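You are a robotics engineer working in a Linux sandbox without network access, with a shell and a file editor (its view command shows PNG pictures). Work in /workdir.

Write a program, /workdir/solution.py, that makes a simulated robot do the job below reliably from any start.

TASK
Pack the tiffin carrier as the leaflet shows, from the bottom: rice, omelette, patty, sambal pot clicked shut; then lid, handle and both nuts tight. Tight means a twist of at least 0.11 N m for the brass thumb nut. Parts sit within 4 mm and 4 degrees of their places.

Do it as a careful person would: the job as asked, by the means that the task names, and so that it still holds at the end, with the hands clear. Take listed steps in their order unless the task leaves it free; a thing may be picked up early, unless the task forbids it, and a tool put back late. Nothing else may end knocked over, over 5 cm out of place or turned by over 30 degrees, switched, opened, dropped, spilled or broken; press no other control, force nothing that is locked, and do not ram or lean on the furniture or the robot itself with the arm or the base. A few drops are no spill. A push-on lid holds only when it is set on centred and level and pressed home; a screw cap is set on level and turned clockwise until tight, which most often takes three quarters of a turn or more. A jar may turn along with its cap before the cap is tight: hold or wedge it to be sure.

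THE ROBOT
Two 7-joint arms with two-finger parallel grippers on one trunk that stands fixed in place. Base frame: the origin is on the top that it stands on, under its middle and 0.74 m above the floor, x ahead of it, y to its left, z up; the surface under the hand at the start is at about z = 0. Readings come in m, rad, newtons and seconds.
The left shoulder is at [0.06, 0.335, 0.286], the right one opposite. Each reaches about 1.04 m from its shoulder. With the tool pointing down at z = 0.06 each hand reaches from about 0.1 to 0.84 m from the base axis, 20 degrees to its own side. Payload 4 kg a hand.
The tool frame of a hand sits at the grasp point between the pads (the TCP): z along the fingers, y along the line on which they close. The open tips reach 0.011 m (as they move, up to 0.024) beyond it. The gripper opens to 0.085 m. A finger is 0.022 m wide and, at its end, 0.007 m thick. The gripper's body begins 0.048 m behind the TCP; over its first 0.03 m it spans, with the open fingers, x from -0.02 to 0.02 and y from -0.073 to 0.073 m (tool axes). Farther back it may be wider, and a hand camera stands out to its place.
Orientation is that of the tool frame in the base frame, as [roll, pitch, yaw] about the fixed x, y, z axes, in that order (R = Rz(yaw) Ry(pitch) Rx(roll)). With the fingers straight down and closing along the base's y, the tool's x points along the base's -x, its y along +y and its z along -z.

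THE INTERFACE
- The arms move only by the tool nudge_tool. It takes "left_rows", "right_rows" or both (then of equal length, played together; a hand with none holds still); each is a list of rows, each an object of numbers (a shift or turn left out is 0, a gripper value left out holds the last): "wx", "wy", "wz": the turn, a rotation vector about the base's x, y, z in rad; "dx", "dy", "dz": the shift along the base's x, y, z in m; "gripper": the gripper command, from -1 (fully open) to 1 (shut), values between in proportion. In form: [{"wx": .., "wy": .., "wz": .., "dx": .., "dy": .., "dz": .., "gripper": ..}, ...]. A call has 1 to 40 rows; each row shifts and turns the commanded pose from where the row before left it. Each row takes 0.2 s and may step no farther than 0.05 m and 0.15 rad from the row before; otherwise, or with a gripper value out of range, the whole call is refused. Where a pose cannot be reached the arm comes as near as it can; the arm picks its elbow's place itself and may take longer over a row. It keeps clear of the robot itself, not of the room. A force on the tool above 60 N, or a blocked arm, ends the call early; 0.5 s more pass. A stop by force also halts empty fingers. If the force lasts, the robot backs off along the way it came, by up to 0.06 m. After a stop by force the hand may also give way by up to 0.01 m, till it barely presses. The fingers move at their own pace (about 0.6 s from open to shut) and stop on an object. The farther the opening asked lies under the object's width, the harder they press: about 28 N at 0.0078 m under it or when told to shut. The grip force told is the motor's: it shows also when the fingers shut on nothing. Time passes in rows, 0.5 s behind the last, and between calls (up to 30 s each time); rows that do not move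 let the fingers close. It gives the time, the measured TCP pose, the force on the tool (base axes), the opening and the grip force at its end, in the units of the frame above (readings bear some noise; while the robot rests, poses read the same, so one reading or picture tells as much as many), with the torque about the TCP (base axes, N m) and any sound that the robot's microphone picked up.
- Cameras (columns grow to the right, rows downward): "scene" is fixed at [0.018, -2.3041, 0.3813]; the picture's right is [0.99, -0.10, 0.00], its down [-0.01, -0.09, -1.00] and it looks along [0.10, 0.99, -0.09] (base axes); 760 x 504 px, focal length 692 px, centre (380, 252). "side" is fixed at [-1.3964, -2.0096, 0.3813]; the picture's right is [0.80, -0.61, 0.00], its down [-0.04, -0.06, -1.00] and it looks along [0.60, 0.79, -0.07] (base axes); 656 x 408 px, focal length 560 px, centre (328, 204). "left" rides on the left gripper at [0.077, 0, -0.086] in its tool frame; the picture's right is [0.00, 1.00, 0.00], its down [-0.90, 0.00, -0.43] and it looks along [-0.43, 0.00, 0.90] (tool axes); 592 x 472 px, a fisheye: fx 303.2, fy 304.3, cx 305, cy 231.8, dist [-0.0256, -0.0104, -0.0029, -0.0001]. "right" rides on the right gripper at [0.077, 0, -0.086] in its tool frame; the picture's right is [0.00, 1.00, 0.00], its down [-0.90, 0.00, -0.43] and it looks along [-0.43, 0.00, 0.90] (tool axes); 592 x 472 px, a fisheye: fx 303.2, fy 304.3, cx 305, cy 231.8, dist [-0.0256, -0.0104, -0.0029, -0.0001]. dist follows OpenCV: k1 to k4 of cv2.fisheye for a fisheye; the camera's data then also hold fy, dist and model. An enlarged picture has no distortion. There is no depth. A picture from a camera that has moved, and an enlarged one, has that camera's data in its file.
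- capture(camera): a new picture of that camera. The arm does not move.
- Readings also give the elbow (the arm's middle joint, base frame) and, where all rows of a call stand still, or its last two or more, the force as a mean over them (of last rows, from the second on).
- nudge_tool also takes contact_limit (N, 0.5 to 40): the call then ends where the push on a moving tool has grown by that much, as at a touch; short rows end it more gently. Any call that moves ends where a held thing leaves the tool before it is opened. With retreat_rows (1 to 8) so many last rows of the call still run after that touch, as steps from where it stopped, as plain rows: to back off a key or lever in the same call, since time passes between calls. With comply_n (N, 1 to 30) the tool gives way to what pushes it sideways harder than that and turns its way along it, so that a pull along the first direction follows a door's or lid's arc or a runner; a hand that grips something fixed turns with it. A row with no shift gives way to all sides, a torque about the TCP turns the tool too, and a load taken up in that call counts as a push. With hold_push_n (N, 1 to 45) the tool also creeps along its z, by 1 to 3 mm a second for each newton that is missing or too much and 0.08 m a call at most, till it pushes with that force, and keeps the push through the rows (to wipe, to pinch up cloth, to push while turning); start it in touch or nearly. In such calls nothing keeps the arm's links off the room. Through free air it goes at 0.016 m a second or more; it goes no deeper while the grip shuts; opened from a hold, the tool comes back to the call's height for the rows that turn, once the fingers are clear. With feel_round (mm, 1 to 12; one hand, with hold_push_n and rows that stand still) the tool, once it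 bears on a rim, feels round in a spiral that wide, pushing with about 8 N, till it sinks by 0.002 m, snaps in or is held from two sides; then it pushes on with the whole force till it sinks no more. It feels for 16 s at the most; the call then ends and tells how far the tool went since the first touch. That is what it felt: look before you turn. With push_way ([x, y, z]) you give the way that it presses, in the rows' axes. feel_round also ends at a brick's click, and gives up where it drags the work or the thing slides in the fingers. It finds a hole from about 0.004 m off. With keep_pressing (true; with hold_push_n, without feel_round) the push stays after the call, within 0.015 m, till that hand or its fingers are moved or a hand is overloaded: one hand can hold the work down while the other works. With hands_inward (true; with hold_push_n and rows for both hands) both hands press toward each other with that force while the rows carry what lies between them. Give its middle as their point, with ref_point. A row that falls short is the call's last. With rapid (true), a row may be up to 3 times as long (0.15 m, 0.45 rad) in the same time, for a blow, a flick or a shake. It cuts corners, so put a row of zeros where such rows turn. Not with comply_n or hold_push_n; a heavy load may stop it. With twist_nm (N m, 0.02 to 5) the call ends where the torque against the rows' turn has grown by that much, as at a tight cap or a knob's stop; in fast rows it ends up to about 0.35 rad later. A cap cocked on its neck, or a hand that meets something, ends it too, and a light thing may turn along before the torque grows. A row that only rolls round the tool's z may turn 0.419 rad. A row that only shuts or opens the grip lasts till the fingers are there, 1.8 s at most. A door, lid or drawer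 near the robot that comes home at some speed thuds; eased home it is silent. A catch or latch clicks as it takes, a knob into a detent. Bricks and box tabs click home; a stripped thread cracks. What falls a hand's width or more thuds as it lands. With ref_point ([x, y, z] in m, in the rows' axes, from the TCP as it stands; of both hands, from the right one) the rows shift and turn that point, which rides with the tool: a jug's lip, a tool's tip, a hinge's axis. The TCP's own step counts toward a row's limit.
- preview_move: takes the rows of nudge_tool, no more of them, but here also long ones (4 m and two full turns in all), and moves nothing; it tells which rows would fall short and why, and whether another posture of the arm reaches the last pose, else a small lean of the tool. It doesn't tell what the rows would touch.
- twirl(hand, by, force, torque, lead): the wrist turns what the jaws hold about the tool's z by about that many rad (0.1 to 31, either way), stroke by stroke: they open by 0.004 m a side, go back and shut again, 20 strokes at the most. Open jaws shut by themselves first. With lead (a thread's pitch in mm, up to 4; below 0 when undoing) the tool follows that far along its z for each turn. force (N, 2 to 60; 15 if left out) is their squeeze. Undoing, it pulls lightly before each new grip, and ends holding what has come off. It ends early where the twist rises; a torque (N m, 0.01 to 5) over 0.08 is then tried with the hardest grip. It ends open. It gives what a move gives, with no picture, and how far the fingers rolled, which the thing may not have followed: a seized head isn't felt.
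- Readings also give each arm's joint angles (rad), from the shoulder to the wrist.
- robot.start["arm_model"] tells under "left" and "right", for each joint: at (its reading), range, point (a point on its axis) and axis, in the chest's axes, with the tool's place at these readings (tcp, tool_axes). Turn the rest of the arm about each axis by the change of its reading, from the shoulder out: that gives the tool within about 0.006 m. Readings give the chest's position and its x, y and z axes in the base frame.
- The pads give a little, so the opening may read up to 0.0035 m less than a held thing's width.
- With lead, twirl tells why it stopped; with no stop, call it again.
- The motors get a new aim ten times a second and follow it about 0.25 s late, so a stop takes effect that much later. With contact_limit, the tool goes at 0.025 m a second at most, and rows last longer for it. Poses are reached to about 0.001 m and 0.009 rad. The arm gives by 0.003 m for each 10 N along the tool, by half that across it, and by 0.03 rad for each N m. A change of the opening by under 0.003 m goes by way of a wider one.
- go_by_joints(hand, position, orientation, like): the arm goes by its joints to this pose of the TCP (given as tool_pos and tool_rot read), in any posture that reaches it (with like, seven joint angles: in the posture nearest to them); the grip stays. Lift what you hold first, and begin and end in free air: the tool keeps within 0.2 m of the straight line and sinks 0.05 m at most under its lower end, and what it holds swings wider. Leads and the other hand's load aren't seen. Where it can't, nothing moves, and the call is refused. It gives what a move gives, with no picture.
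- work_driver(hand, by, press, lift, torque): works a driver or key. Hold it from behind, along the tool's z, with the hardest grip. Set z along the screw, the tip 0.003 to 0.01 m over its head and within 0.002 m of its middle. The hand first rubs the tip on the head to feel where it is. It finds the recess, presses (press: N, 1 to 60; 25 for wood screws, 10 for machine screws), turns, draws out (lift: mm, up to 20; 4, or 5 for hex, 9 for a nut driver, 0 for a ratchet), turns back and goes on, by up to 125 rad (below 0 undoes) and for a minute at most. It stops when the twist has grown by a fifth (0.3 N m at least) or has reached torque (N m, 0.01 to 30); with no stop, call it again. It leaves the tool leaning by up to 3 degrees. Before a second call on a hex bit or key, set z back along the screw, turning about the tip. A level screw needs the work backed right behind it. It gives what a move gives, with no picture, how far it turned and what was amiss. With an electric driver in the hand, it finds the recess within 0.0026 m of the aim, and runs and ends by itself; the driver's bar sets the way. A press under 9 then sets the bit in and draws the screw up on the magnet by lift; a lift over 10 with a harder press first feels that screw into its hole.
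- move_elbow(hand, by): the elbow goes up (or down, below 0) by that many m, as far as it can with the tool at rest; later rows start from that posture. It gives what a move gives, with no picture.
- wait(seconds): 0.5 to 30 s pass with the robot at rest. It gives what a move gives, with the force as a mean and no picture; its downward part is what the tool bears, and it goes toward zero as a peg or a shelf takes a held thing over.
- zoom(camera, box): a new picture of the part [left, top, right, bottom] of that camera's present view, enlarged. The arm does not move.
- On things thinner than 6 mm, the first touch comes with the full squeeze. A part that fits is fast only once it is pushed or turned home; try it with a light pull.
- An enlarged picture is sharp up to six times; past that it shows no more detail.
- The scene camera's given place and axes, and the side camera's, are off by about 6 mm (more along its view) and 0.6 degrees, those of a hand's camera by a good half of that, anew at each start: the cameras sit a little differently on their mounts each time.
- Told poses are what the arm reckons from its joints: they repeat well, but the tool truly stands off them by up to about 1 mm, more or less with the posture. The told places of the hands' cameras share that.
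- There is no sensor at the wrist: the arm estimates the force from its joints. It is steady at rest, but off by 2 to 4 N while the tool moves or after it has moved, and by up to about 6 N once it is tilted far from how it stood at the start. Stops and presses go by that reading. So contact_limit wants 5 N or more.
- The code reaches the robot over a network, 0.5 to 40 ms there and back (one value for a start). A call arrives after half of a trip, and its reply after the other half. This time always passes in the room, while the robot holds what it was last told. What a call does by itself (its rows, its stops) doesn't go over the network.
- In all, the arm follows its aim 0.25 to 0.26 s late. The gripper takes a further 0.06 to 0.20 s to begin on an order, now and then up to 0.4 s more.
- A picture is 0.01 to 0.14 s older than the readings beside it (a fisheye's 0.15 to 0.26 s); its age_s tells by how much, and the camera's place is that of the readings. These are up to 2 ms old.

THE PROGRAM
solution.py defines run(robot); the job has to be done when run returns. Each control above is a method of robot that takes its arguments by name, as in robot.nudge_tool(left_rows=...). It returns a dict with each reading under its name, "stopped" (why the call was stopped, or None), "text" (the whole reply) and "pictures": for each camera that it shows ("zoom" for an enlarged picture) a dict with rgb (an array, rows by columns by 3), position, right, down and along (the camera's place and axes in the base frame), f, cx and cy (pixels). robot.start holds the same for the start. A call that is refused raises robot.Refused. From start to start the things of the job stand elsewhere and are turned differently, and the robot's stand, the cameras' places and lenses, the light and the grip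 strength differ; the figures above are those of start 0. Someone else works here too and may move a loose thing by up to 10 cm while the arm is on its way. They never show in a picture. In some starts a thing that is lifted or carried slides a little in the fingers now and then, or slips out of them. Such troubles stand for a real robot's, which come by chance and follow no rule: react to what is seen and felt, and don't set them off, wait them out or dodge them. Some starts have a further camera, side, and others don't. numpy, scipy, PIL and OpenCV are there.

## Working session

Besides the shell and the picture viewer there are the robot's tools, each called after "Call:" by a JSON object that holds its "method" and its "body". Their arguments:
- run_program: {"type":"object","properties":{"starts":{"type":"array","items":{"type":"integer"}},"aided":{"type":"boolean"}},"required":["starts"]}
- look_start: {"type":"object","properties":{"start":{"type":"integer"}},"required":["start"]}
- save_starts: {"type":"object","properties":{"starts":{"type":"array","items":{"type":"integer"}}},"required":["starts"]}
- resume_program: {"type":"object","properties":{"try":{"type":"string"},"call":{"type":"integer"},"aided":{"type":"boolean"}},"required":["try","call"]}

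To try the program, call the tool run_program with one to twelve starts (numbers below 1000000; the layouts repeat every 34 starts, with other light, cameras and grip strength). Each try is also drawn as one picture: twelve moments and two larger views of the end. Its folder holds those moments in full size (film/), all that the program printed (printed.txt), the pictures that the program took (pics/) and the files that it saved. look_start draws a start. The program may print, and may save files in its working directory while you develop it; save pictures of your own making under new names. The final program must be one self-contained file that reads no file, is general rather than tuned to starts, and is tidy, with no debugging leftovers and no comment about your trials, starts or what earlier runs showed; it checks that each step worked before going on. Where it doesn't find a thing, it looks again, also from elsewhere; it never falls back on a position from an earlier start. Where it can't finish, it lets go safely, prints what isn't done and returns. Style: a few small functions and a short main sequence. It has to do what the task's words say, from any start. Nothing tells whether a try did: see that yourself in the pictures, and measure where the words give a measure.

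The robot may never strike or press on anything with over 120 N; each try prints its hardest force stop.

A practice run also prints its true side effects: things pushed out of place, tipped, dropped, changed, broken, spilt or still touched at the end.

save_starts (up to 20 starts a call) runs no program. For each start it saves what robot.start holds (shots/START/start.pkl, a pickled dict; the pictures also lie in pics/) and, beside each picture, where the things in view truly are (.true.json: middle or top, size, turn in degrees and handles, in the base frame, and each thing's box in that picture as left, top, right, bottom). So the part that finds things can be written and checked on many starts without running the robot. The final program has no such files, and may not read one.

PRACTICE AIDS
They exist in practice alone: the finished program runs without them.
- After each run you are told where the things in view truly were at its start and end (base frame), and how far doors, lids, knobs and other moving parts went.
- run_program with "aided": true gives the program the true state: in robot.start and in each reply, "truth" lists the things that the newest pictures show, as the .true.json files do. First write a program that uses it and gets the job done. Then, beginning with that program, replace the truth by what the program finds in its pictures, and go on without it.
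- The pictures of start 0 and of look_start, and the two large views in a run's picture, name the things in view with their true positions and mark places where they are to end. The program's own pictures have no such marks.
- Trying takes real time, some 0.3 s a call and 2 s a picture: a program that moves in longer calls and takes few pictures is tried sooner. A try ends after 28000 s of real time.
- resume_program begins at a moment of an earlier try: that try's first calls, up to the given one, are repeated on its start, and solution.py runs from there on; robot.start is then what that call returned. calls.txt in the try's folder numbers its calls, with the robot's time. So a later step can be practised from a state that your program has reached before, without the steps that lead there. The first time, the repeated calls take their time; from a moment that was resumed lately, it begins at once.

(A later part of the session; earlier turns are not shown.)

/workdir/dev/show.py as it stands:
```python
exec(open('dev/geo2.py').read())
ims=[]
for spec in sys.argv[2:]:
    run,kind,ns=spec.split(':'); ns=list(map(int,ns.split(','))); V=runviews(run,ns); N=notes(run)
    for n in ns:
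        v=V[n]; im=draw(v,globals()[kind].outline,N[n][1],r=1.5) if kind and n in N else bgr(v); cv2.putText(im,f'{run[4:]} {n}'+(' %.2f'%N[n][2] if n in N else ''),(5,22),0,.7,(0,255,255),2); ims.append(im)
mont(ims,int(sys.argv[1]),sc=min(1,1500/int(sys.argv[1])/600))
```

```bash
cd /workdir; for s in 4 5 9; do echo == $s; grep -v ONCARRIER runs/012_start$s/out.txt | grep -B7 -A7 "caught on\|does not come" | cut -c1-175; done
```

```text
== 4
[35 61s]   squeeze w 3.6 g 38.7
[40 68s]   hold 0.55 [ 3.23  0.69 -0.89  1.22 -6.02 -0.72] at [299.42  92.12 284.39] tilt 6.5 | err [ 1.09 -0.67] foot 282 tilt 0 dyaw -3.5 g 38.5
[43 70s]   rod 0.69 [ 2.3  -0.31  0.03] err [ 0.19 -0.59 -0.64]
[46 73s]   rod 0.70 [ 2.13 -0.77  0.02] err [ 0.51 -0.41  0.17]
[49 80s]   hold 0.49 [-0.11 -0.09 -0.06 -0.17  0.07 -0.05] at [249.86  37.3  254.02] tilt 6.3 | err [ 0.61 -0.53] foot 252 tilt 0 dyaw -3.5 g 38.0
[55 87s]   hold 0.51 [ 0.    0.05 -0.19  0.05  0.12 -0.07] at [248.3   37.96 199.34] tilt 0.4 | err [ 1.19 -0.13] foot 190 tilt 6 dyaw -2.9 g 38.0
[61 92s]   hold 0.70 [-3.2  -0.72 -1.3  -0.94  6.04  0.98] at [245.1   39.12 186.58] tilt 5.7 | err [0.14 0.11] foot 179 tilt 6 dyaw -2.0 g 38.5
Trouble: the tin has caught on a rod
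[63 95s]  set down [187.  165.6  51.8]
[69 106s]   lower 2.9 F [-0.4, -2.1, 1.1] off [0.  0.7] stop
[76 115s]  on carrier? False 0.21
[94 141s] survey 13 board [336.27  11.96   0.11] frame [246.91  38.59 143.81]
[94 141s] PACK tin
[94 141s]  plan tin right lean 9 
[100 164s]   locate tin 0.86 at [185.43 218.75   7.99] tilt 0.2 | err [ 0.39 -0.29] foot 8 tilt 0 dyaw 0.5 moved 2.1
== 5
[185 289s]   squeeze w 3.5 g 23.4
[191 301s]   hold 0.50 [ 0.69  0.16  1.37  0.26  0.45 -0.53] at [176.57  24.83 286.67] tilt 0.6 | err [0.38 0.01] foot 285 tilt 1 dyaw 0.6 g 22.9
[194 303s]   rod 0.67 [0.95 0.85 0.02] err [-0.23 -0.09 -0.26]
[197 306s]   rod 0.77 [0.92 1.05 0.  ] err [-0.05  0.55  0.29]
[200 311s]   hold 0.48 [ 0.3   0.1   0.03  0.16 -0.16  0.18] at [339.76  28.08 255.32] tilt 1.0 | err [-0.37  0.44] foot 253 tilt 1 dyaw 0.8 g 23.1
[204 316s]   hold 0.51 [ 3.33  0.73  4.47  1.4  -5.01 -0.88] at [339.03  29.53 204.02] tilt 5.3 | err [-0.87  1.2 ] foot 198 tilt 1 dyaw 0.3 g 23.0
[209 321s]   hold 0.61 [-3.78 -0.74 -6.1  -1.9   4.99  0.16] at [345.85  27.43 182.18] tilt 5.3 | err [-0.28 -0.36] foot 175 tilt 5 dyaw 0.4 g 23.7
Trouble: the tin has caught on a rod
[210 322s]  set down [460.  216.2  51.8]
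[216 336s]   lower -0.2 F [0.4, 0.6, 2.2] off [0.  0.1] stop
[224 349s]  on carrier? False 0.20
[241 378s] survey 11 board [333.79   4.44  -0.2 ] frame [342.41  28.21 153.28]
[241 378s] PACK tin
[241 378s]  plan tin left lean 0 
[247 400s]   locate tin 0.78 at [408.48 207.13   7.59] tilt 0.3 | err [0.37 0.12] foot 8 tilt 0 dyaw 0.2 moved 0.9
--
[483 759s]   hold 0.44 [ 0.71  0.14 -0.12  0.3  -0.05 -0.03] at [310.68 -45.93 285.13] tilt 0.5 | err [0.49 0.01] foot 285 tilt 1 dyaw -4.7 g 23.9
[486 762s]   rod 0.62 [ 0.22 -0.62  0.03] err [ 0.12  0.21 -0.25]
[489 764s]   rod 0.60 [ 0.07 -1.31  0.03] err [0.36 0.31 0.31]
[492 773s]   hold 0.50 [ 0.5  -0.01  0.21  0.04 -0.47 -0.39] at [342.36  28.69 254.52] tilt 0.8 | err [ 1.07 -0.2 ] foot 254 tilt 0 dyaw -5.0 g 23.7
[496 778s]   hold 0.46 [ 0.27 -0.03  0.2  -0.06 -0.4  -1.93] at [342.55  29.01 200.39] tilt 0.9 | err [0.35 0.3 ] foot 200 tilt 0 dyaw -6.8 g 23.9
[500 782s]   hold 0.51 [-0.05  0.02  0.67 -0.39 -0.43 -0.43] at [342.86  28.64 197.8 ] tilt 1.0 | err [0.76 0.03] foot 196 tilt 1 dyaw -7.3 g 23.6
[501 783s]   lower 57.9 F [0.0, 0.8, 0.1] off [ 0.71 -0.62] stop
Trouble: the tin does not come to its seat
[503 785s]  set down [ 478.5 -207.3   51.9]
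[509 796s]   lower -0.4 F [-0.6, 0.3, 0.7] off [ 0.2 -0.4] stop
[516 806s]  on carrier? False 0.18
[534 832s] survey 7 board [334.     4.69  -0.08] frame [342.79  28.24 153.09]
[534 832s] PACK tin
[534 832s]  plan tin right lean 0 
[539 845s]   locate tin 0.85 at [ 426.3  -202.95    7.61] tilt 0.2 | err [0.23 0.06] foot 8 tilt 0 dyaw 0.5 moved 0.9
== 9
[614 903s]   squeeze w 24.0 g 24.7
[619 911s]   hold 0.67 [ 0.45  0.06 -1.16 -0.   -0.14 -0.12] at [325.49 186.74 301.59] tilt 0.5 | err [-0.72  0.78] foot 302 tilt 1 dyaw -0.3 g 24.6
[622 913s]   rod 0.65 [ 0.21  0.15 -0.01] err [-0.68  0.85 -0.23]
[625 917s]   rod 0.76 [ 0.34  0.14 -0.02] err [-0.74  0.84  0.09]
[628 920s]   hold 0.53 [-0.27  0.2  -0.33  0.17 -1.01  0.02] at [321.94  12.44 254.36] tilt 1.0 | err [-0.25  0.07] foot 255 tilt 1 dyaw -0.1 g 25.0
[633 925s]   hold 0.61 [-0.02 -0.05 -0.44  0.04  0.04 -0.02] at [322.73  12.31 233.53] tilt 0.5 | err [-0.47  0.39] foot 233 tilt 2 dyaw -0.1 g 25.1
[636 928s]   hold 0.64 [ 0.26  0.2   5.77 -0.17 -0.67  0.54] at [322.68  12.69 228.59] tilt 0.8 | err [-0.59  0.49] foot 223 tilt 2 dyaw 0.4 g 24.7
Trouble: the handle has caught on a rod
[637 929s]  set down [494.    8.7  35.5]
[643 940s]   lower 0.3 F [0.0, 0.5, 2.4] off [0. 0.] stop
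[651 950s]  on carrier? False 0.24
[669 976s] survey 3 board [339.27  10.71   0.01] frame [323.8   12.29  89.97]
[669 976s] PACK handle
[669 976s]  plan handle left lean 0 
[676 995s]   locate handle 0.61 at [494.18   8.62   8.08] tilt 0.5 | err [-1.04  0.59] foot 8 tilt 0 dyaw 0.0 moved 1.0
```

```bash
cd /workdir; python dev/show.py 3 012_start4:TIN:40,61 012_start5:TIN:204,483,496 012_start9:HANDLE:636; grep -B6 '^\[483' runs/012_start5/out.txt | cut -c1-170
```

```text
[468 735s] ONCARRIER neg tin 0.16 gap 4.5
[468 735s]  seated [-0.8  -0.86 93.81  0.26  0.05 60.31]
[468 735s] PACK tin
[468 735s]  plan tin right lean 0 
[473 745s]   locate tin 0.74 at [ 425.88 -201.76    7.54] tilt 0.5 | err [0.73 0.14] foot 8 tilt 0 dyaw -3.4 moved 0.6
[478 753s]   squeeze w 4.0 g 23.6
[483 759s]   hold 0.44 [ 0.71  0.14 -0.12  0.3  -0.05 -0.03] at [310.68 -45.93 285.13] tilt 0.5 | err [0.49 0.01] foot 285 tilt 1 dyaw -4.7 g 23.9
```

View /workdir/dev/a.png

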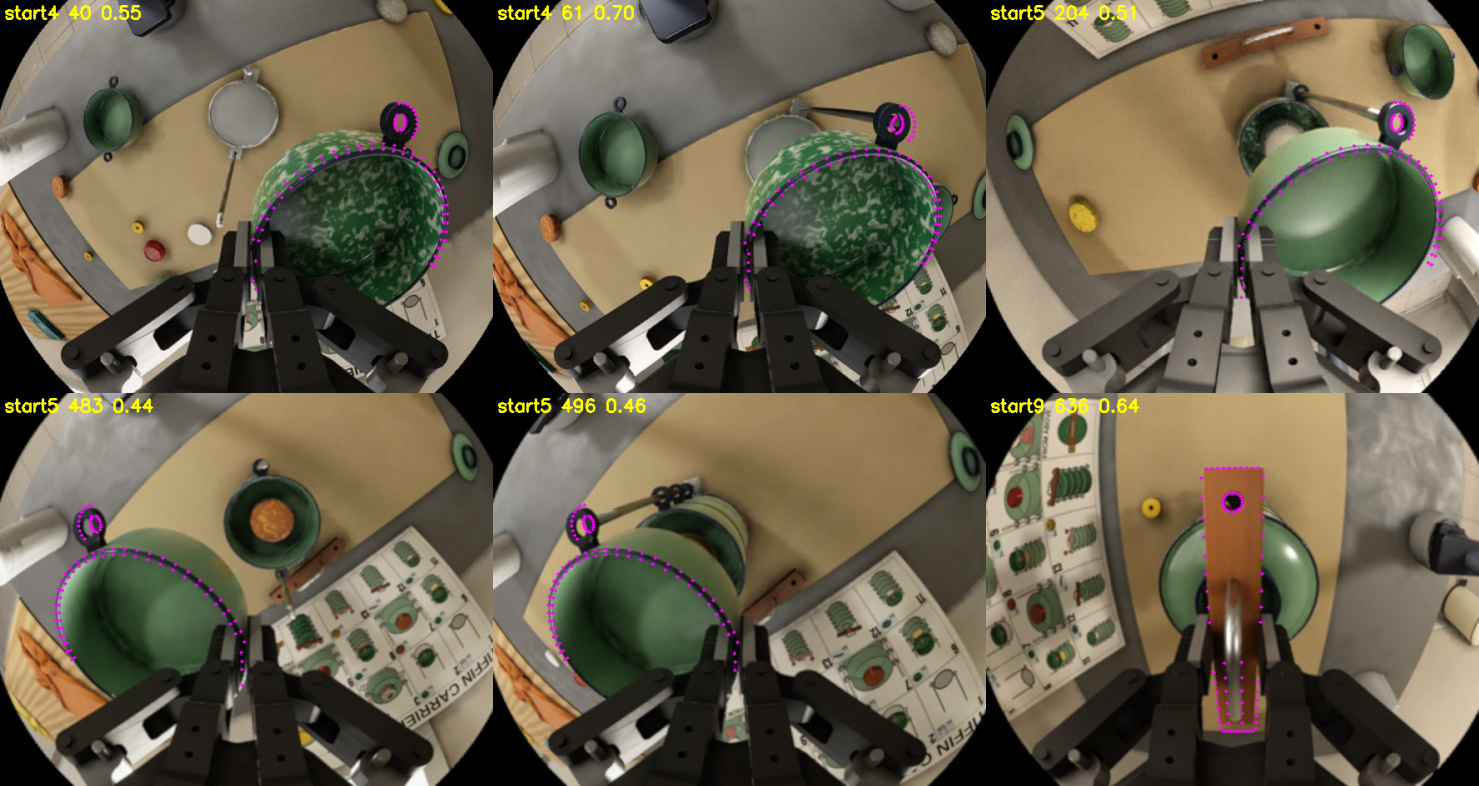

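```bash
cd /workdir; ls; ls src dev runs | head -150; wc -l src/*
```

```text
__pycache__
dev
pics
runs
shots
solution.py
src
src_010
start0
dev:
a.png
b.png
ba.py
base.py
build.sh
cal.pkl
calls.py
colors.py
dent.py
ed.py
ex1.py
ex10.py
ex2.py
ex3.py
ex4.py
ex5.py
ex6.py
ex7.py
ex8.py
ex9.py
fake.py
fing.py
geo1.py
geo2.py
harness.py
harness_old.py
layouts.py
m0.png
m1.png
m2.png
mont.py
moves.py
padfit.py
plan.py
plan0.png
plan1.png
plan2.png
reach.py
show.py
slips.py
stats.py
t_carrier.py
t_close.py
t_find.py
t_nut.py
t_plan.py
t_pot.py
t_pot2.py
t_rice.py
t_why.py

runs:
003_start0
004_start13
004_start19
004_start4
005_start27
006_start13
006_start8
007_start13
007_start8
008_start0
008_start11
008_start15
008_start17
008_start18
008_start2
008_start21
008_start26
008_start30
008_start33
008_start7
008_start9
009_start0
009_start13
009_start17
009_start2
009_start8
009_start9
010_start1
010_start10
010_start21
010_start3
010_start30
010_start31
010_start33
010_start4
010_start5
010_start6
010_start7
010_start9
011_start3
011_start33
012_start10
012_start13
012_start17
012_start26
012_start28
012_start3
012_start31
012_start33
012_start4
012_start5
012_start7
012_start9

src:
10_geom.py
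20_hand.py
30_view.py
40_arm.py
50_parts.py
60_scene.py
70_plan.py
75_handle.py
80_job.py
   91 src/10_geom.py
   31 src/20_hand.py
  221 src/30_view.py
  158 src/40_arm.py
  147 src/50_parts.py
  229 src/60_scene.py
  188 src/70_plan.py
  123 src/75_handle.py
  279 src/80_job.py
 1467 total
```

```bash
cd /workdir; cat src/10_geom.py src/20_hand.py src/30_view.py src/40_arm.py
```

```text
from dataclasses import dataclass, replace
from functools import cached_property
from typing import Callable

import cv2
import numpy as np
from scipy.ndimage import gaussian_filter1d
from scipy.optimize import linear_sum_assignment
from scipy.spatial import KDTree
from scipy.spatial.distance import cdist
from scipy.spatial.transform import Rotation

MM = 0.001
UP = np.array([0.0, 0.0, 1.0])
HANDS = ("left", "right")


class Trouble(Exception):
    """A step did not work out."""


class Missing(Trouble):
    """A close look did not show what was expected."""


class Refusal(Trouble):
    """The robot turned a call down and did not move."""


# ---------------------------------------------------------------- poses (4 x 4)

def unit(v):
    return v / (np.linalg.norm(v, axis=-1, keepdims=True) + 1e-12)


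def pose(position=(0, 0, 0), rotation=None):
    out = np.eye(4)
    out[:3, 3] = position
    if rotation is not None:
        out[:3, :3] = rotation
    return out


def shift(x=0.0, y=0.0, z=0.0):
    return pose((x, y, z))


def turn(x=0.0, y=0.0, z=0.0):
    return pose(rotation=Rotation.from_rotvec((x, y, z)).as_matrix())


def inverse(frame):
    return pose(-frame[:3, 3] @ frame[:3, :3], frame[:3, :3].T)


def apply(frame, points):
    return np.asarray(points) @ frame[:3, :3].T + frame[:3, 3]


def heading(frame):
    return np.arctan2(frame[1, 0], frame[0, 0])


def lean(frame):
    return np.arccos(min(1.0, abs(frame[2, 2])))


def upright(frame):
    return pose(frame[:3, 3]) @ turn(z=heading(frame))


def gap(a, b):
    """Level distance between two poses."""
    return np.linalg.norm(a[:2, 3] - b[:2, 3])


def difference(goal, start):
    """Shift and rotation vector from one pose to another, in base axes."""
    spin = Rotation.from_matrix(goal[:3, :3] @ start[:3, :3].T).as_rotvec()
    return np.r_[goal[:3, 3] - start[:3, 3], spin]


def at_height(frame, height):
    return shift(z=height - frame[2, 3]) @ frame


FINGERS_DOWN = turn(y=np.pi)


def plumb(tool):
    return upright(tool @ FINGERS_DOWN) @ FINGERS_DOWN


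# ---------------------------------------------------------------- the hand's shape

OPEN = 0.0852


def tip_reach(width):
    """How far the fingertips stand beyond the TCP at this opening."""
    return np.sqrt(0.0575 ** 2 - (width / 2 - 0.0057) ** 2) - 0.0329


def hand_boxes(width):
    """Fingers, links, body, camera and wrist as boxes (low, high corner) in the tool frame."""
    half, tip = width / 2 / MM, tip_reach(width) / MM
    span = max(half + 32, 64)
    finger = [(11, half + 7, tip), (8, half + 12.5, tip - 9), (14, half + 20, tip - 39), (20, span, tip - 44)]
    boxes = [[(-x, half, tip - 75), (x, y, z)] for x, y, z in finger]
    boxes += [[(-x, -y, tip - 75), (x, -half, z)] for x, y, z in finger]
    boxes += [[(-20, -span, -100), (20, span, -53)],
              [(-36, -36, -310), (36, 36, -72)],
              [(30, -13, -135), (98, 13, -86)],
              [(30, -46, -175), (78, 46, -136)]]
    return np.array(boxes) * MM


def clearance(tool, boxes, points):
    """The least distance from boxes that ride with the tool to these points."""
    points = apply(inverse(tool), points)
    points = points[np.all(np.abs(points[:, :2]) < 0.2, axis=1)][:, None]
    return np.linalg.norm(np.maximum(np.maximum(boxes[:, 0] - points, points - boxes[:, 1]), 0), axis=2).min(initial=1)


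# ---------------------------------------------------------------- pictures and edge fitting

def to_pixels(lens, camera, points):
    """Pixel coordinates of base-frame points, for a fisheye or an enlarged picture."""
    x, y, z = np.moveaxis(apply(inverse(camera), points), -1, 0)
    if "dist" in lens:
        radius = np.hypot(x, y) + 1e-9
        angle = np.arctan2(radius, z)
        scale = angle * np.polyval([*lens["dist"][::-1], 1], angle ** 2) / radius
    else:
        scale = 1 / np.maximum(z, 1e-3)
    return np.stack([lens["cx"] + lens["f"] * x * scale,
                     lens["cy"] + lens.get("fy", lens["f"]) * y * scale], -1)


@dataclass
class View:
    """A picture of a hand's camera, with the boxes (tool frame) that block its sight."""
    picture: dict
    camera: np.ndarray
    tool: np.ndarray
    screens: np.ndarray

    @property
    def eye(self):
        return self.camera[:3, 3]

    @cached_property
    def tones(self):
        return np.log(self.picture["rgb"].astype(np.float32) + 12)

    def colours(self, points):
        """Logarithms of the colours at these points."""
        pixels = (to_pixels(self.picture, self.camera, points) - 0.5).astype(np.float32)
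        found = cv2.remap(self.tones, pixels.reshape(len(points), -1, 2), None, cv2.INTER_LINEAR,
                          borderMode=cv2.BORDER_REPLICATE)
        return found.reshape(*pixels.shape[:-1], 3)

    def shows(self, points):
        """Which points are inside the picture and not hidden by the hand."""
        pixels = to_pixels(self.picture, self.camera, points)
        size = np.array(self.picture["rgb"].shape[1::-1])
        seen = np.all((pixels > 3) & (pixels < size - 3), axis=-1)
        if "dist" in self.picture:
            seen &= unit(points - self.eye) @ self.camera[:3, 2] > 0.56
        eye = apply(inverse(self.tool), self.eye)
        ray = apply(inverse(self.tool), points[seen]) - eye + 1e-9
        clear = np.ones(len(ray), bool)
        for low, high in self.screens:
            near, far = (low - 0.7 * MM - eye) / ray, (high + 0.7 * MM - eye) / ray
            enter, leave = np.minimum(near, far).max(-1), np.maximum(near, far).min(-1)
            clear &= (enter > leave) | (enter > 1) | (leave < 0)
        seen[seen] = clear
        return seen

    def smoothed(self, point, size):
        """The view without the detail under this size at a point."""
        pixels = int(size * self.picture["f"] / np.linalg.norm(point - self.eye)) | 1
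        return replace(self, picture=dict(self.picture, rgb=cv2.medianBlur(self.picture["rgb"], pixels)))


# An outline is a function of the eye's place that returns rows of visible edge points:
# x, y, z, the edge's direction, and how far the surface bulges out to its right. All in mm.

def line(start, end, count, bulge=0.0):
    points = np.linspace(start, end, count)
    return np.c_[points, np.tile(unit(points[-1] - points[0]), (count, 1)), np.full(count, bulge)]


def circle(radius, z, count, x=0.0, bulge=0.0):
    angle = np.arange(count) * 2 * np.pi / count
    cos, sin, zero = np.cos(angle), np.sin(angle), np.zeros(count)
    return np.c_[x + radius * cos, radius * sin, z + zero, -sin, cos, zero, bulge + zero]


def tube(edges):
    """Both sides of a wire that runs along these edge points."""
    return np.vstack([edges, edges * (1, 1, 1, -1, -1, -1, 1)])


def facing(eye, edges, slope):
    """Whether a face at a circle, its normal this many degrees above level, is turned to the eye."""
    outward = np.cross(edges[:, 3:6], UP)
    normal = outward * np.cos(np.radians(slope)) + UP * np.sin(np.radians(slope))
    return np.sum(normal * (eye - edges[:, :3]), axis=1) > 0


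def corner(eye, edges, low, high):
    """The part of a circle that shows as an edge, between faces of these two slopes."""
    below, above = facing(eye, edges, low), facing(eye, edges, high)
    edges[below & ~above, 3:6] *= -1
    return edges[(below ^ above) | (below & above & (edges[:, 6] == 0))]


def flanks(eye, radius, bottom, top, count, x=0.0):
    """The two outline lines of an upright cylinder."""
    distance = np.hypot(eye[0] - x, eye[1])
    if distance < 1.2 * radius:
        return np.zeros((0, 7))
    toward, half = np.arctan2(eye[1], eye[0] - x), np.arccos(radius / distance)
    rows = []
    for angle, ends in ((toward + half, (bottom, top)), (toward - half, (top, bottom))):
        foot = (x + radius * np.cos(angle), radius * np.sin(angle))
        rows.append(line((*foot, ends[0]), (*foot, ends[1]), count))
    return np.vstack(rows)


def drum(eye, radius, bottom, top, rounding=0.0):
    """The edges of a short cylinder."""
    upper = circle(radius - rounding, top - rounding, 48, bulge=rounding)
    lower = circle(radius - rounding, bottom + rounding, 48, bulge=rounding)
    return np.vstack([corner(eye, upper, 0, 90), corner(eye, lower, -90, 0),
                      flanks(eye, radius, bottom + rounding + 1, top - rounding - 1, 3)])


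def not_behind(eye, edges, radius, bottom, top):
    """Drops edge points that an upright cylinder round the origin hides."""
    along = edges[:, None, :3] + np.linspace(0.005, 0.7, 60)[:, None] * (eye - edges[:, None, :3])
    inside = (np.hypot(along[..., 0], along[..., 1]) < radius) & (along[..., 2] > bottom) & (along[..., 2] < top)
    return edges[~inside.any(axis=1)]


def edge_points(view, outline, place):
    """The visible points of an outline in the base frame, with their directions and normals."""
    edges = outline(apply(inverse(place), view.eye) / MM)
    points, along = apply(place, edges[:, :3] * MM), edges[:, 3:6] @ place[:3, :3].T
    normal = unit(np.cross(points - view.eye, along))
    points = points + edges[:, 6:] * MM * normal
    seen = view.shows(points)
    return points[seen], along[seen], normal[seen]


def edge_offsets(view, outline, place, reach):
    """Outline points, their normals, and the offset and strength of the nearest edge in the picture."""
    points, along, normal = edge_points(view, outline, place)
    if not len(points):
        return np.zeros((0, 8))
    pixel = np.linalg.norm(points - view.eye, axis=1).mean() / view.picture["f"]
    step = max(reach / 12, pixel / 2)
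    offsets = np.arange(-28, 29) * step
    grid = (points[:, None, None] + offsets[:, None, None] * normal[:, None, None]
            + np.array([-3, 0, 3])[:, None] * step * along[:, None, None])
    profile = view.colours(grid).mean(axis=2)
    slope = np.linalg.norm(gaussian_filter1d(profile, 1.6, axis=1, order=1, mode="nearest"), axis=2) * 4
    left, mid, right = slope[:, :-2], slope[:, 1:-1], slope[:, 2:]
    merit = np.sqrt(mid) * np.exp(-0.5 * (offsets[1:-1] / reach) ** 2) * ((mid >= left) & (mid > right))
    best = np.arange(len(points)), merit.argmax(axis=1)
    vertex = 0.5 * (left - right)[best] / np.minimum((left - 2 * mid + right)[best], -1e-9)
    offset = offsets[1:-1][best[1]] + step * np.clip(vertex, -1, 1)
    return np.c_[points, normal, offset, mid[best] ** 2 / (mid[best] ** 2 + 0.07 ** 2)]


def fit(views, outline, guess, slack, reaches):
    """Moves an outline onto the edges in the views; returns its pose and the share of it that is borne out.

    slack is how far the guess may be off (mm and degrees, own axes); reaches are the search widths in mm.
    """
    place, slack = guess, np.array(slack) * np.repeat([MM, np.pi / 180], 3) + 1e-7
    for reach in np.array(reaches) * MM:
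        found = np.vstack([edge_offsets(view, outline, place, reach) for view in views])
        if len(found) < 8:
            return guess, 0.0
        points, normal = apply(inverse(place), found[:, :3]), found[:, 3:6] @ place[:3, :3]
        offset, strength = found[:, 6], found[:, 7]
        jacobian, step = np.c_[normal, np.cross(points, normal)], np.zeros(6)
        prior = difference(inverse(place) @ guess, np.eye(4))
        for spread in np.array([1.0, 0.7, 0.5, 0.35, 0.25]) * reach:
            weight = strength / (1 + ((offset - jacobian @ step) / spread) ** 2) ** 2 / reach ** 2
            step = np.linalg.solve(jacobian.T * weight @ jacobian + np.diag(slack ** -2.0),
                                   jacobian.T * weight @ offset + prior / slack ** 2)
        place = place @ shift(*step[:3]) @ turn(*step[3:])
    return place, np.mean(strength * np.exp(-((offset - jacobian @ step) / (0.6 * reach)) ** 2))


def lattice(spans, step):
    """Shifts (m) that fill a box of these half sizes (mm)."""
    axes = [np.arange(-(span // size), span // size + 1) * size for span, size in zip(spans, np.broadcast_to(step, 3))]
    return np.stack(np.meshgrid(*axes), axis=-1).reshape(-1, 3) * MM


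def slide(views, outline, guess, shifts, blur):
    """For each shift of a guess, how well the outline then runs along edges rather than over texture."""
    match = [np.zeros((len(shifts), 1))]
    for view in views:
        points, along, normal = edge_points(view, outline, guess)
        if len(points):
            moved = points + shifts[:, None]
            across, lengthwise = (np.sum((view.colours(moved + step) - view.colours(moved - step)) ** 2, axis=2)
                                  for step in (blur * normal, blur * along))
            match.append(across / (across + 3 * lengthwise + 0.12 ** 2))
    return np.hstack(match).mean(axis=1)


def best(results):
    return max(results, key=lambda result: result[1])


def search(views, outline, guesses, shifts, slack, reaches, tries=4):
    """Slides each guess about, then fits the most promising distinct places."""
    reach = reaches[0] * MM
    match = np.array([slide(views, outline, guess, shifts, 0.6 * reach) for guess in guesses])
    results = []
    for _ in range(tries):
        which, where = np.unravel_index(match.argmax(), match.shape)
        results.append(fit(views, outline, pose(shifts[where]) @ guesses[which], slack, reaches))
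        match[which, np.linalg.norm(shifts - shifts[where], axis=1) < 3 * reach] = 0
    return best(results)


def pad_outline(eye):
    """The edges of both open finger pads in the tool frame."""
    rows = []
    for side in (1, -1):
        face, back, outer = side * 42.45, side * 44.03, side * 49.07
        rows += [line((10.9, back, -24), (10.9, back, 4), 10), line((10.9, outer, -24), (10.9, outer, -4), 10),
                 line((-10.9, face, -24), (-10.9, face, 4), 10), line((-7, face, 11.3), (7, face, 11.3), 6),
                 line((-9, face, -25.92), (9, face, -25.92), 6)]
        rows += [line((10.9, back + side, z), (10.9, outer - side, z), 6) for z in (-25.92, 8.04)]
    return np.vstack(rows)


# ---------------------------------------------------------------- one arm

UPPER_ARM, FOREARM, WRIST, LONGEST = 0.4208, 0.3143, 0.31, 0.71
GRAIN = np.repeat([MM, np.radians(0.5)], 3)


def camera_pose(picture):
    axes = np.stack([picture["right"], picture["down"], picture["along"]], axis=1)
    return pose(picture["position"], Rotation.from_matrix(axes).as_matrix())


def skeleton(shoulder, tool):
    """Points along the post, upper arm, forearm and wrist of an arm with its elbow up."""
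    wrist = apply(tool, (0, 0, -WRIST))
    span, ahead = np.linalg.norm(wrist - shoulder), unit(wrist - shoulder)
    along = (span ** 2 + UPPER_ARM ** 2 - FOREARM ** 2) / (2 * span)
    elbow = shoulder + along * ahead + np.sqrt(max(UPPER_ARM ** 2 - along ** 2, 0)) * unit(UP - ahead[2] * ahead)
    joints = np.array([shoulder * (1, 1, 0), shoulder, elbow, wrist, apply(tool, (0, 0, -0.08))])
    return np.linspace(joints[:-1], joints[1:], 16, axis=1)


class Arm:
    def __init__(self, robot, hand):
        self.robot, self.hand, self.readings, self.sounds = robot, hand, robot.start, ""
        self.side = 1 if hand == "left" else -1
        model = robot.start["arm_model"][hand]
        self.shoulder = np.add(robot.start["chest position"], model["point"][1])
        self.limits = np.array(model["range"]) + (0.08, -0.08)
        self.lens = robot.start["pictures"][hand]
        self.mount = inverse(self.tool) @ camera_pose(self.lens)

    def reading(self, name):
        return self.readings[f"{self.hand}_{name}"]

    @property
    def tool(self):
        return pose(self.reading("tool_pos"), Rotation.from_euler("xyz", self.reading("tool_rot")).as_matrix())

    @property
    def width(self):
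        return self.reading("width")

    @property
    def is_holding(self):
        return self.reading("grip_force") > 0.8 and self.width > 0.0015

    def act(self, control, may_stop=False, **arguments):
        """Runs a control that gives readings; returns why it was stopped, where that may happen."""
        try:
            self.readings = getattr(self.robot, control)(**arguments)
        except self.robot.Refused as refusal:
            raise Refusal(f"{control} was refused: {refusal}") from refusal
        self.sounds += str(self.readings.get("heard", ""))
        if self.readings["stopped"] and not may_stop:
            raise Trouble(self.readings["stopped"])
        return self.readings["stopped"]

    def wrist(self, tool):
        """The way from the shoulder to the wrist."""
        return apply(tool, (0, 0, -WRIST)) - self.shoulder

    def posture(self, goal):
        """Joint angles for a tool pose with the elbow straight up, or None if there are none."""
        wrist = self.wrist(goal)
        span, bearing = np.linalg.norm(wrist), np.arctan2(wrist[1], wrist[0])
        if not 0.26 < span < LONGEST:
            return None
        bend = np.arccos((span ** 2 - UPPER_ARM ** 2 - FOREARM ** 2) / (2 * UPPER_ARM * FOREARM))
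        lift = np.arccos(wrist[2] / span) - np.arcsin(FOREARM * np.sin(bend) / span)
        rest = (inverse(turn(z=bearing) @ turn(y=lift + bend)) @ goal @ turn(z=np.pi))[:3, :3]
        swivel, pitch, roll = Rotation.from_matrix(rest).as_euler("ZYZ")
        joints = np.array([-self.side * bearing, lift, 0, bend, self.side * swivel, pitch, self.side * roll])
        return joints if np.all((joints > self.limits[:, 0]) & (joints < self.limits[:, 1])) else None

    def swing(self, goal):
        """Goes by the joints, with the arm drawn in half way through a wide swing; for free air only."""
        joints = self.posture(goal)
        if joints is None:
            raise Trouble(f"the {self.hand} arm does not reach there")
        bearings = [np.arctan2(*self.wrist(tool)[1::-1]) for tool in (self.tool, goal)]
        if np.ptp(bearings) > 0.7:
            roll = self.side * (joints[6] + self.reading("joint angles")[6]) / 2
            middle = pose((*self.shoulder[:2], goal[2, 3])) @ turn(z=np.mean(bearings)) @ shift(0.42)
            self.swing(middle @ turn(z=np.pi - roll) @ FINGERS_DOWN)
        try:
            self.act("go_by_joints", hand=self.hand, position=goal[:3, 3].tolist(), like=joints.tolist(),
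                     orientation=Rotation.from_matrix(goal[:3, :3]).as_euler("xyz").tolist())
        except Refusal:
            self.move(goal)

    def nudge(self, step, count=1, width=None, rest=0, **options):
        row = dict(zip(("dx", "dy", "dz", "wx", "wy", "wz"), (np.asarray(step) / count).tolist()))
        if width is not None:
            row["gripper"] = float(np.clip(1 - 2 * width / OPEN, -1, 1))
        return self.act("nudge_tool", **{f"{self.hand}_rows": [row] * count + [{"dx": 0.0}] * rest}, **options)

    def move(self, goal, pace=0.03, **options):
        """Goes in a straight line, by pace metres a row; returns why it was stopped, where that may happen."""
        for _ in range(2):
            step = difference(goal, self.tool)
            if np.all(abs(step) < GRAIN):
                return None
            rows = max(np.linalg.norm(step[:3]) / pace, np.linalg.norm(step[3:]) / 0.1)
            stop = self.nudge(step, int(min(np.ceil(rows), 38)), **options)
            if stop or np.all(abs(difference(goal, self.tool)) < 6 * GRAIN):
                return stop
        raise Trouble(f"the {self.hand} arm fell short")

    def feel(self, goal, pace=0.005):
        """Goes slowly toward a pose until something is in the way."""
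        return self.move(goal, pace, contact_limit=9, may_stop=True)

    def settle(self, goal):
        """Takes out what is left of the distance to a pose, in the arm's smallest steps."""
        for _ in range(3):
            left = difference(goal, self.tool) / GRAIN
            steps = np.fix(left + 0.4 * np.sign(left))
            if not steps.any():
                return
            self.nudge(steps * GRAIN, 1 + int(np.abs(steps).max() // 10), rest=1)

    def roll_to(self, angle):
        """Turns the hand about its own axis, to this angle of the last joint."""
        by = angle - self.side * self.reading("joint angles")[6]
        self.nudge(np.r_[0, 0, 0, by * self.tool[:3, 2]], 1 + int(abs(by) / 0.14))

    def set_grip(self, width):
        self.nudge(np.zeros(6), width=width, rest=2, may_stop=True)
        for _ in range(2):
            if abs(self.width - width) > 0.0015 and self.reading("grip_force") < 1:
                self.nudge(np.zeros(6), width=width, rest=2, may_stop=True)

    def view(self, picture):
        return View(picture, self.tool @ self.mount, self.tool, hand_boxes(self.width)[:10])

    def look(self, point=None, radius=None):
        """A view of the hand's camera: all of it, or enlarged round a ball of this radius."""
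        self.act("wait", seconds=0.5)
        camera = self.tool @ self.mount
        half = np.inf if point is None else self.lens["f"] * radius / np.linalg.norm(point - camera[:3, 3])
        if half > 150:
            return self.view(self.robot.capture(camera=self.hand)["pictures"][self.hand])
        half, size = max(half, 30), np.array(self.lens["rgb"].shape[1::-1])
        middle = np.clip(to_pixels(self.lens, camera, point), half + 1, size - half - 1)
        box = np.r_[middle - half, middle + half].astype(int).tolist()
        return self.view(self.robot.zoom(camera=self.hand, box=box)["pictures"]["zoom"])

    def calibrate(self):
        """Finds the camera's true place on the hand from the open finger pads."""
        views = [replace(self.look(apply(self.tool, (0, side * 0.046, -0.006)), 0.03), screens=()) for side in (1, -1)]
        shifts = lattice((11, 11, 16), (1, 1, 2)) @ views[0].camera[:3, :3].T
        place, score = search(views, pad_outline, [self.tool], shifts, (6, 6, 6, 1.5, 1.5, 1.5),
                              (1.2, 1, 0.8, 0.6, 0.5, 0.4, 0.3, 0.3), tries=8)
        if score < 0.5:
            raise Trouble(f"the {self.hand} camera does not show its fingers")
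        self.mount = inverse(place) @ self.tool @ self.mount
```

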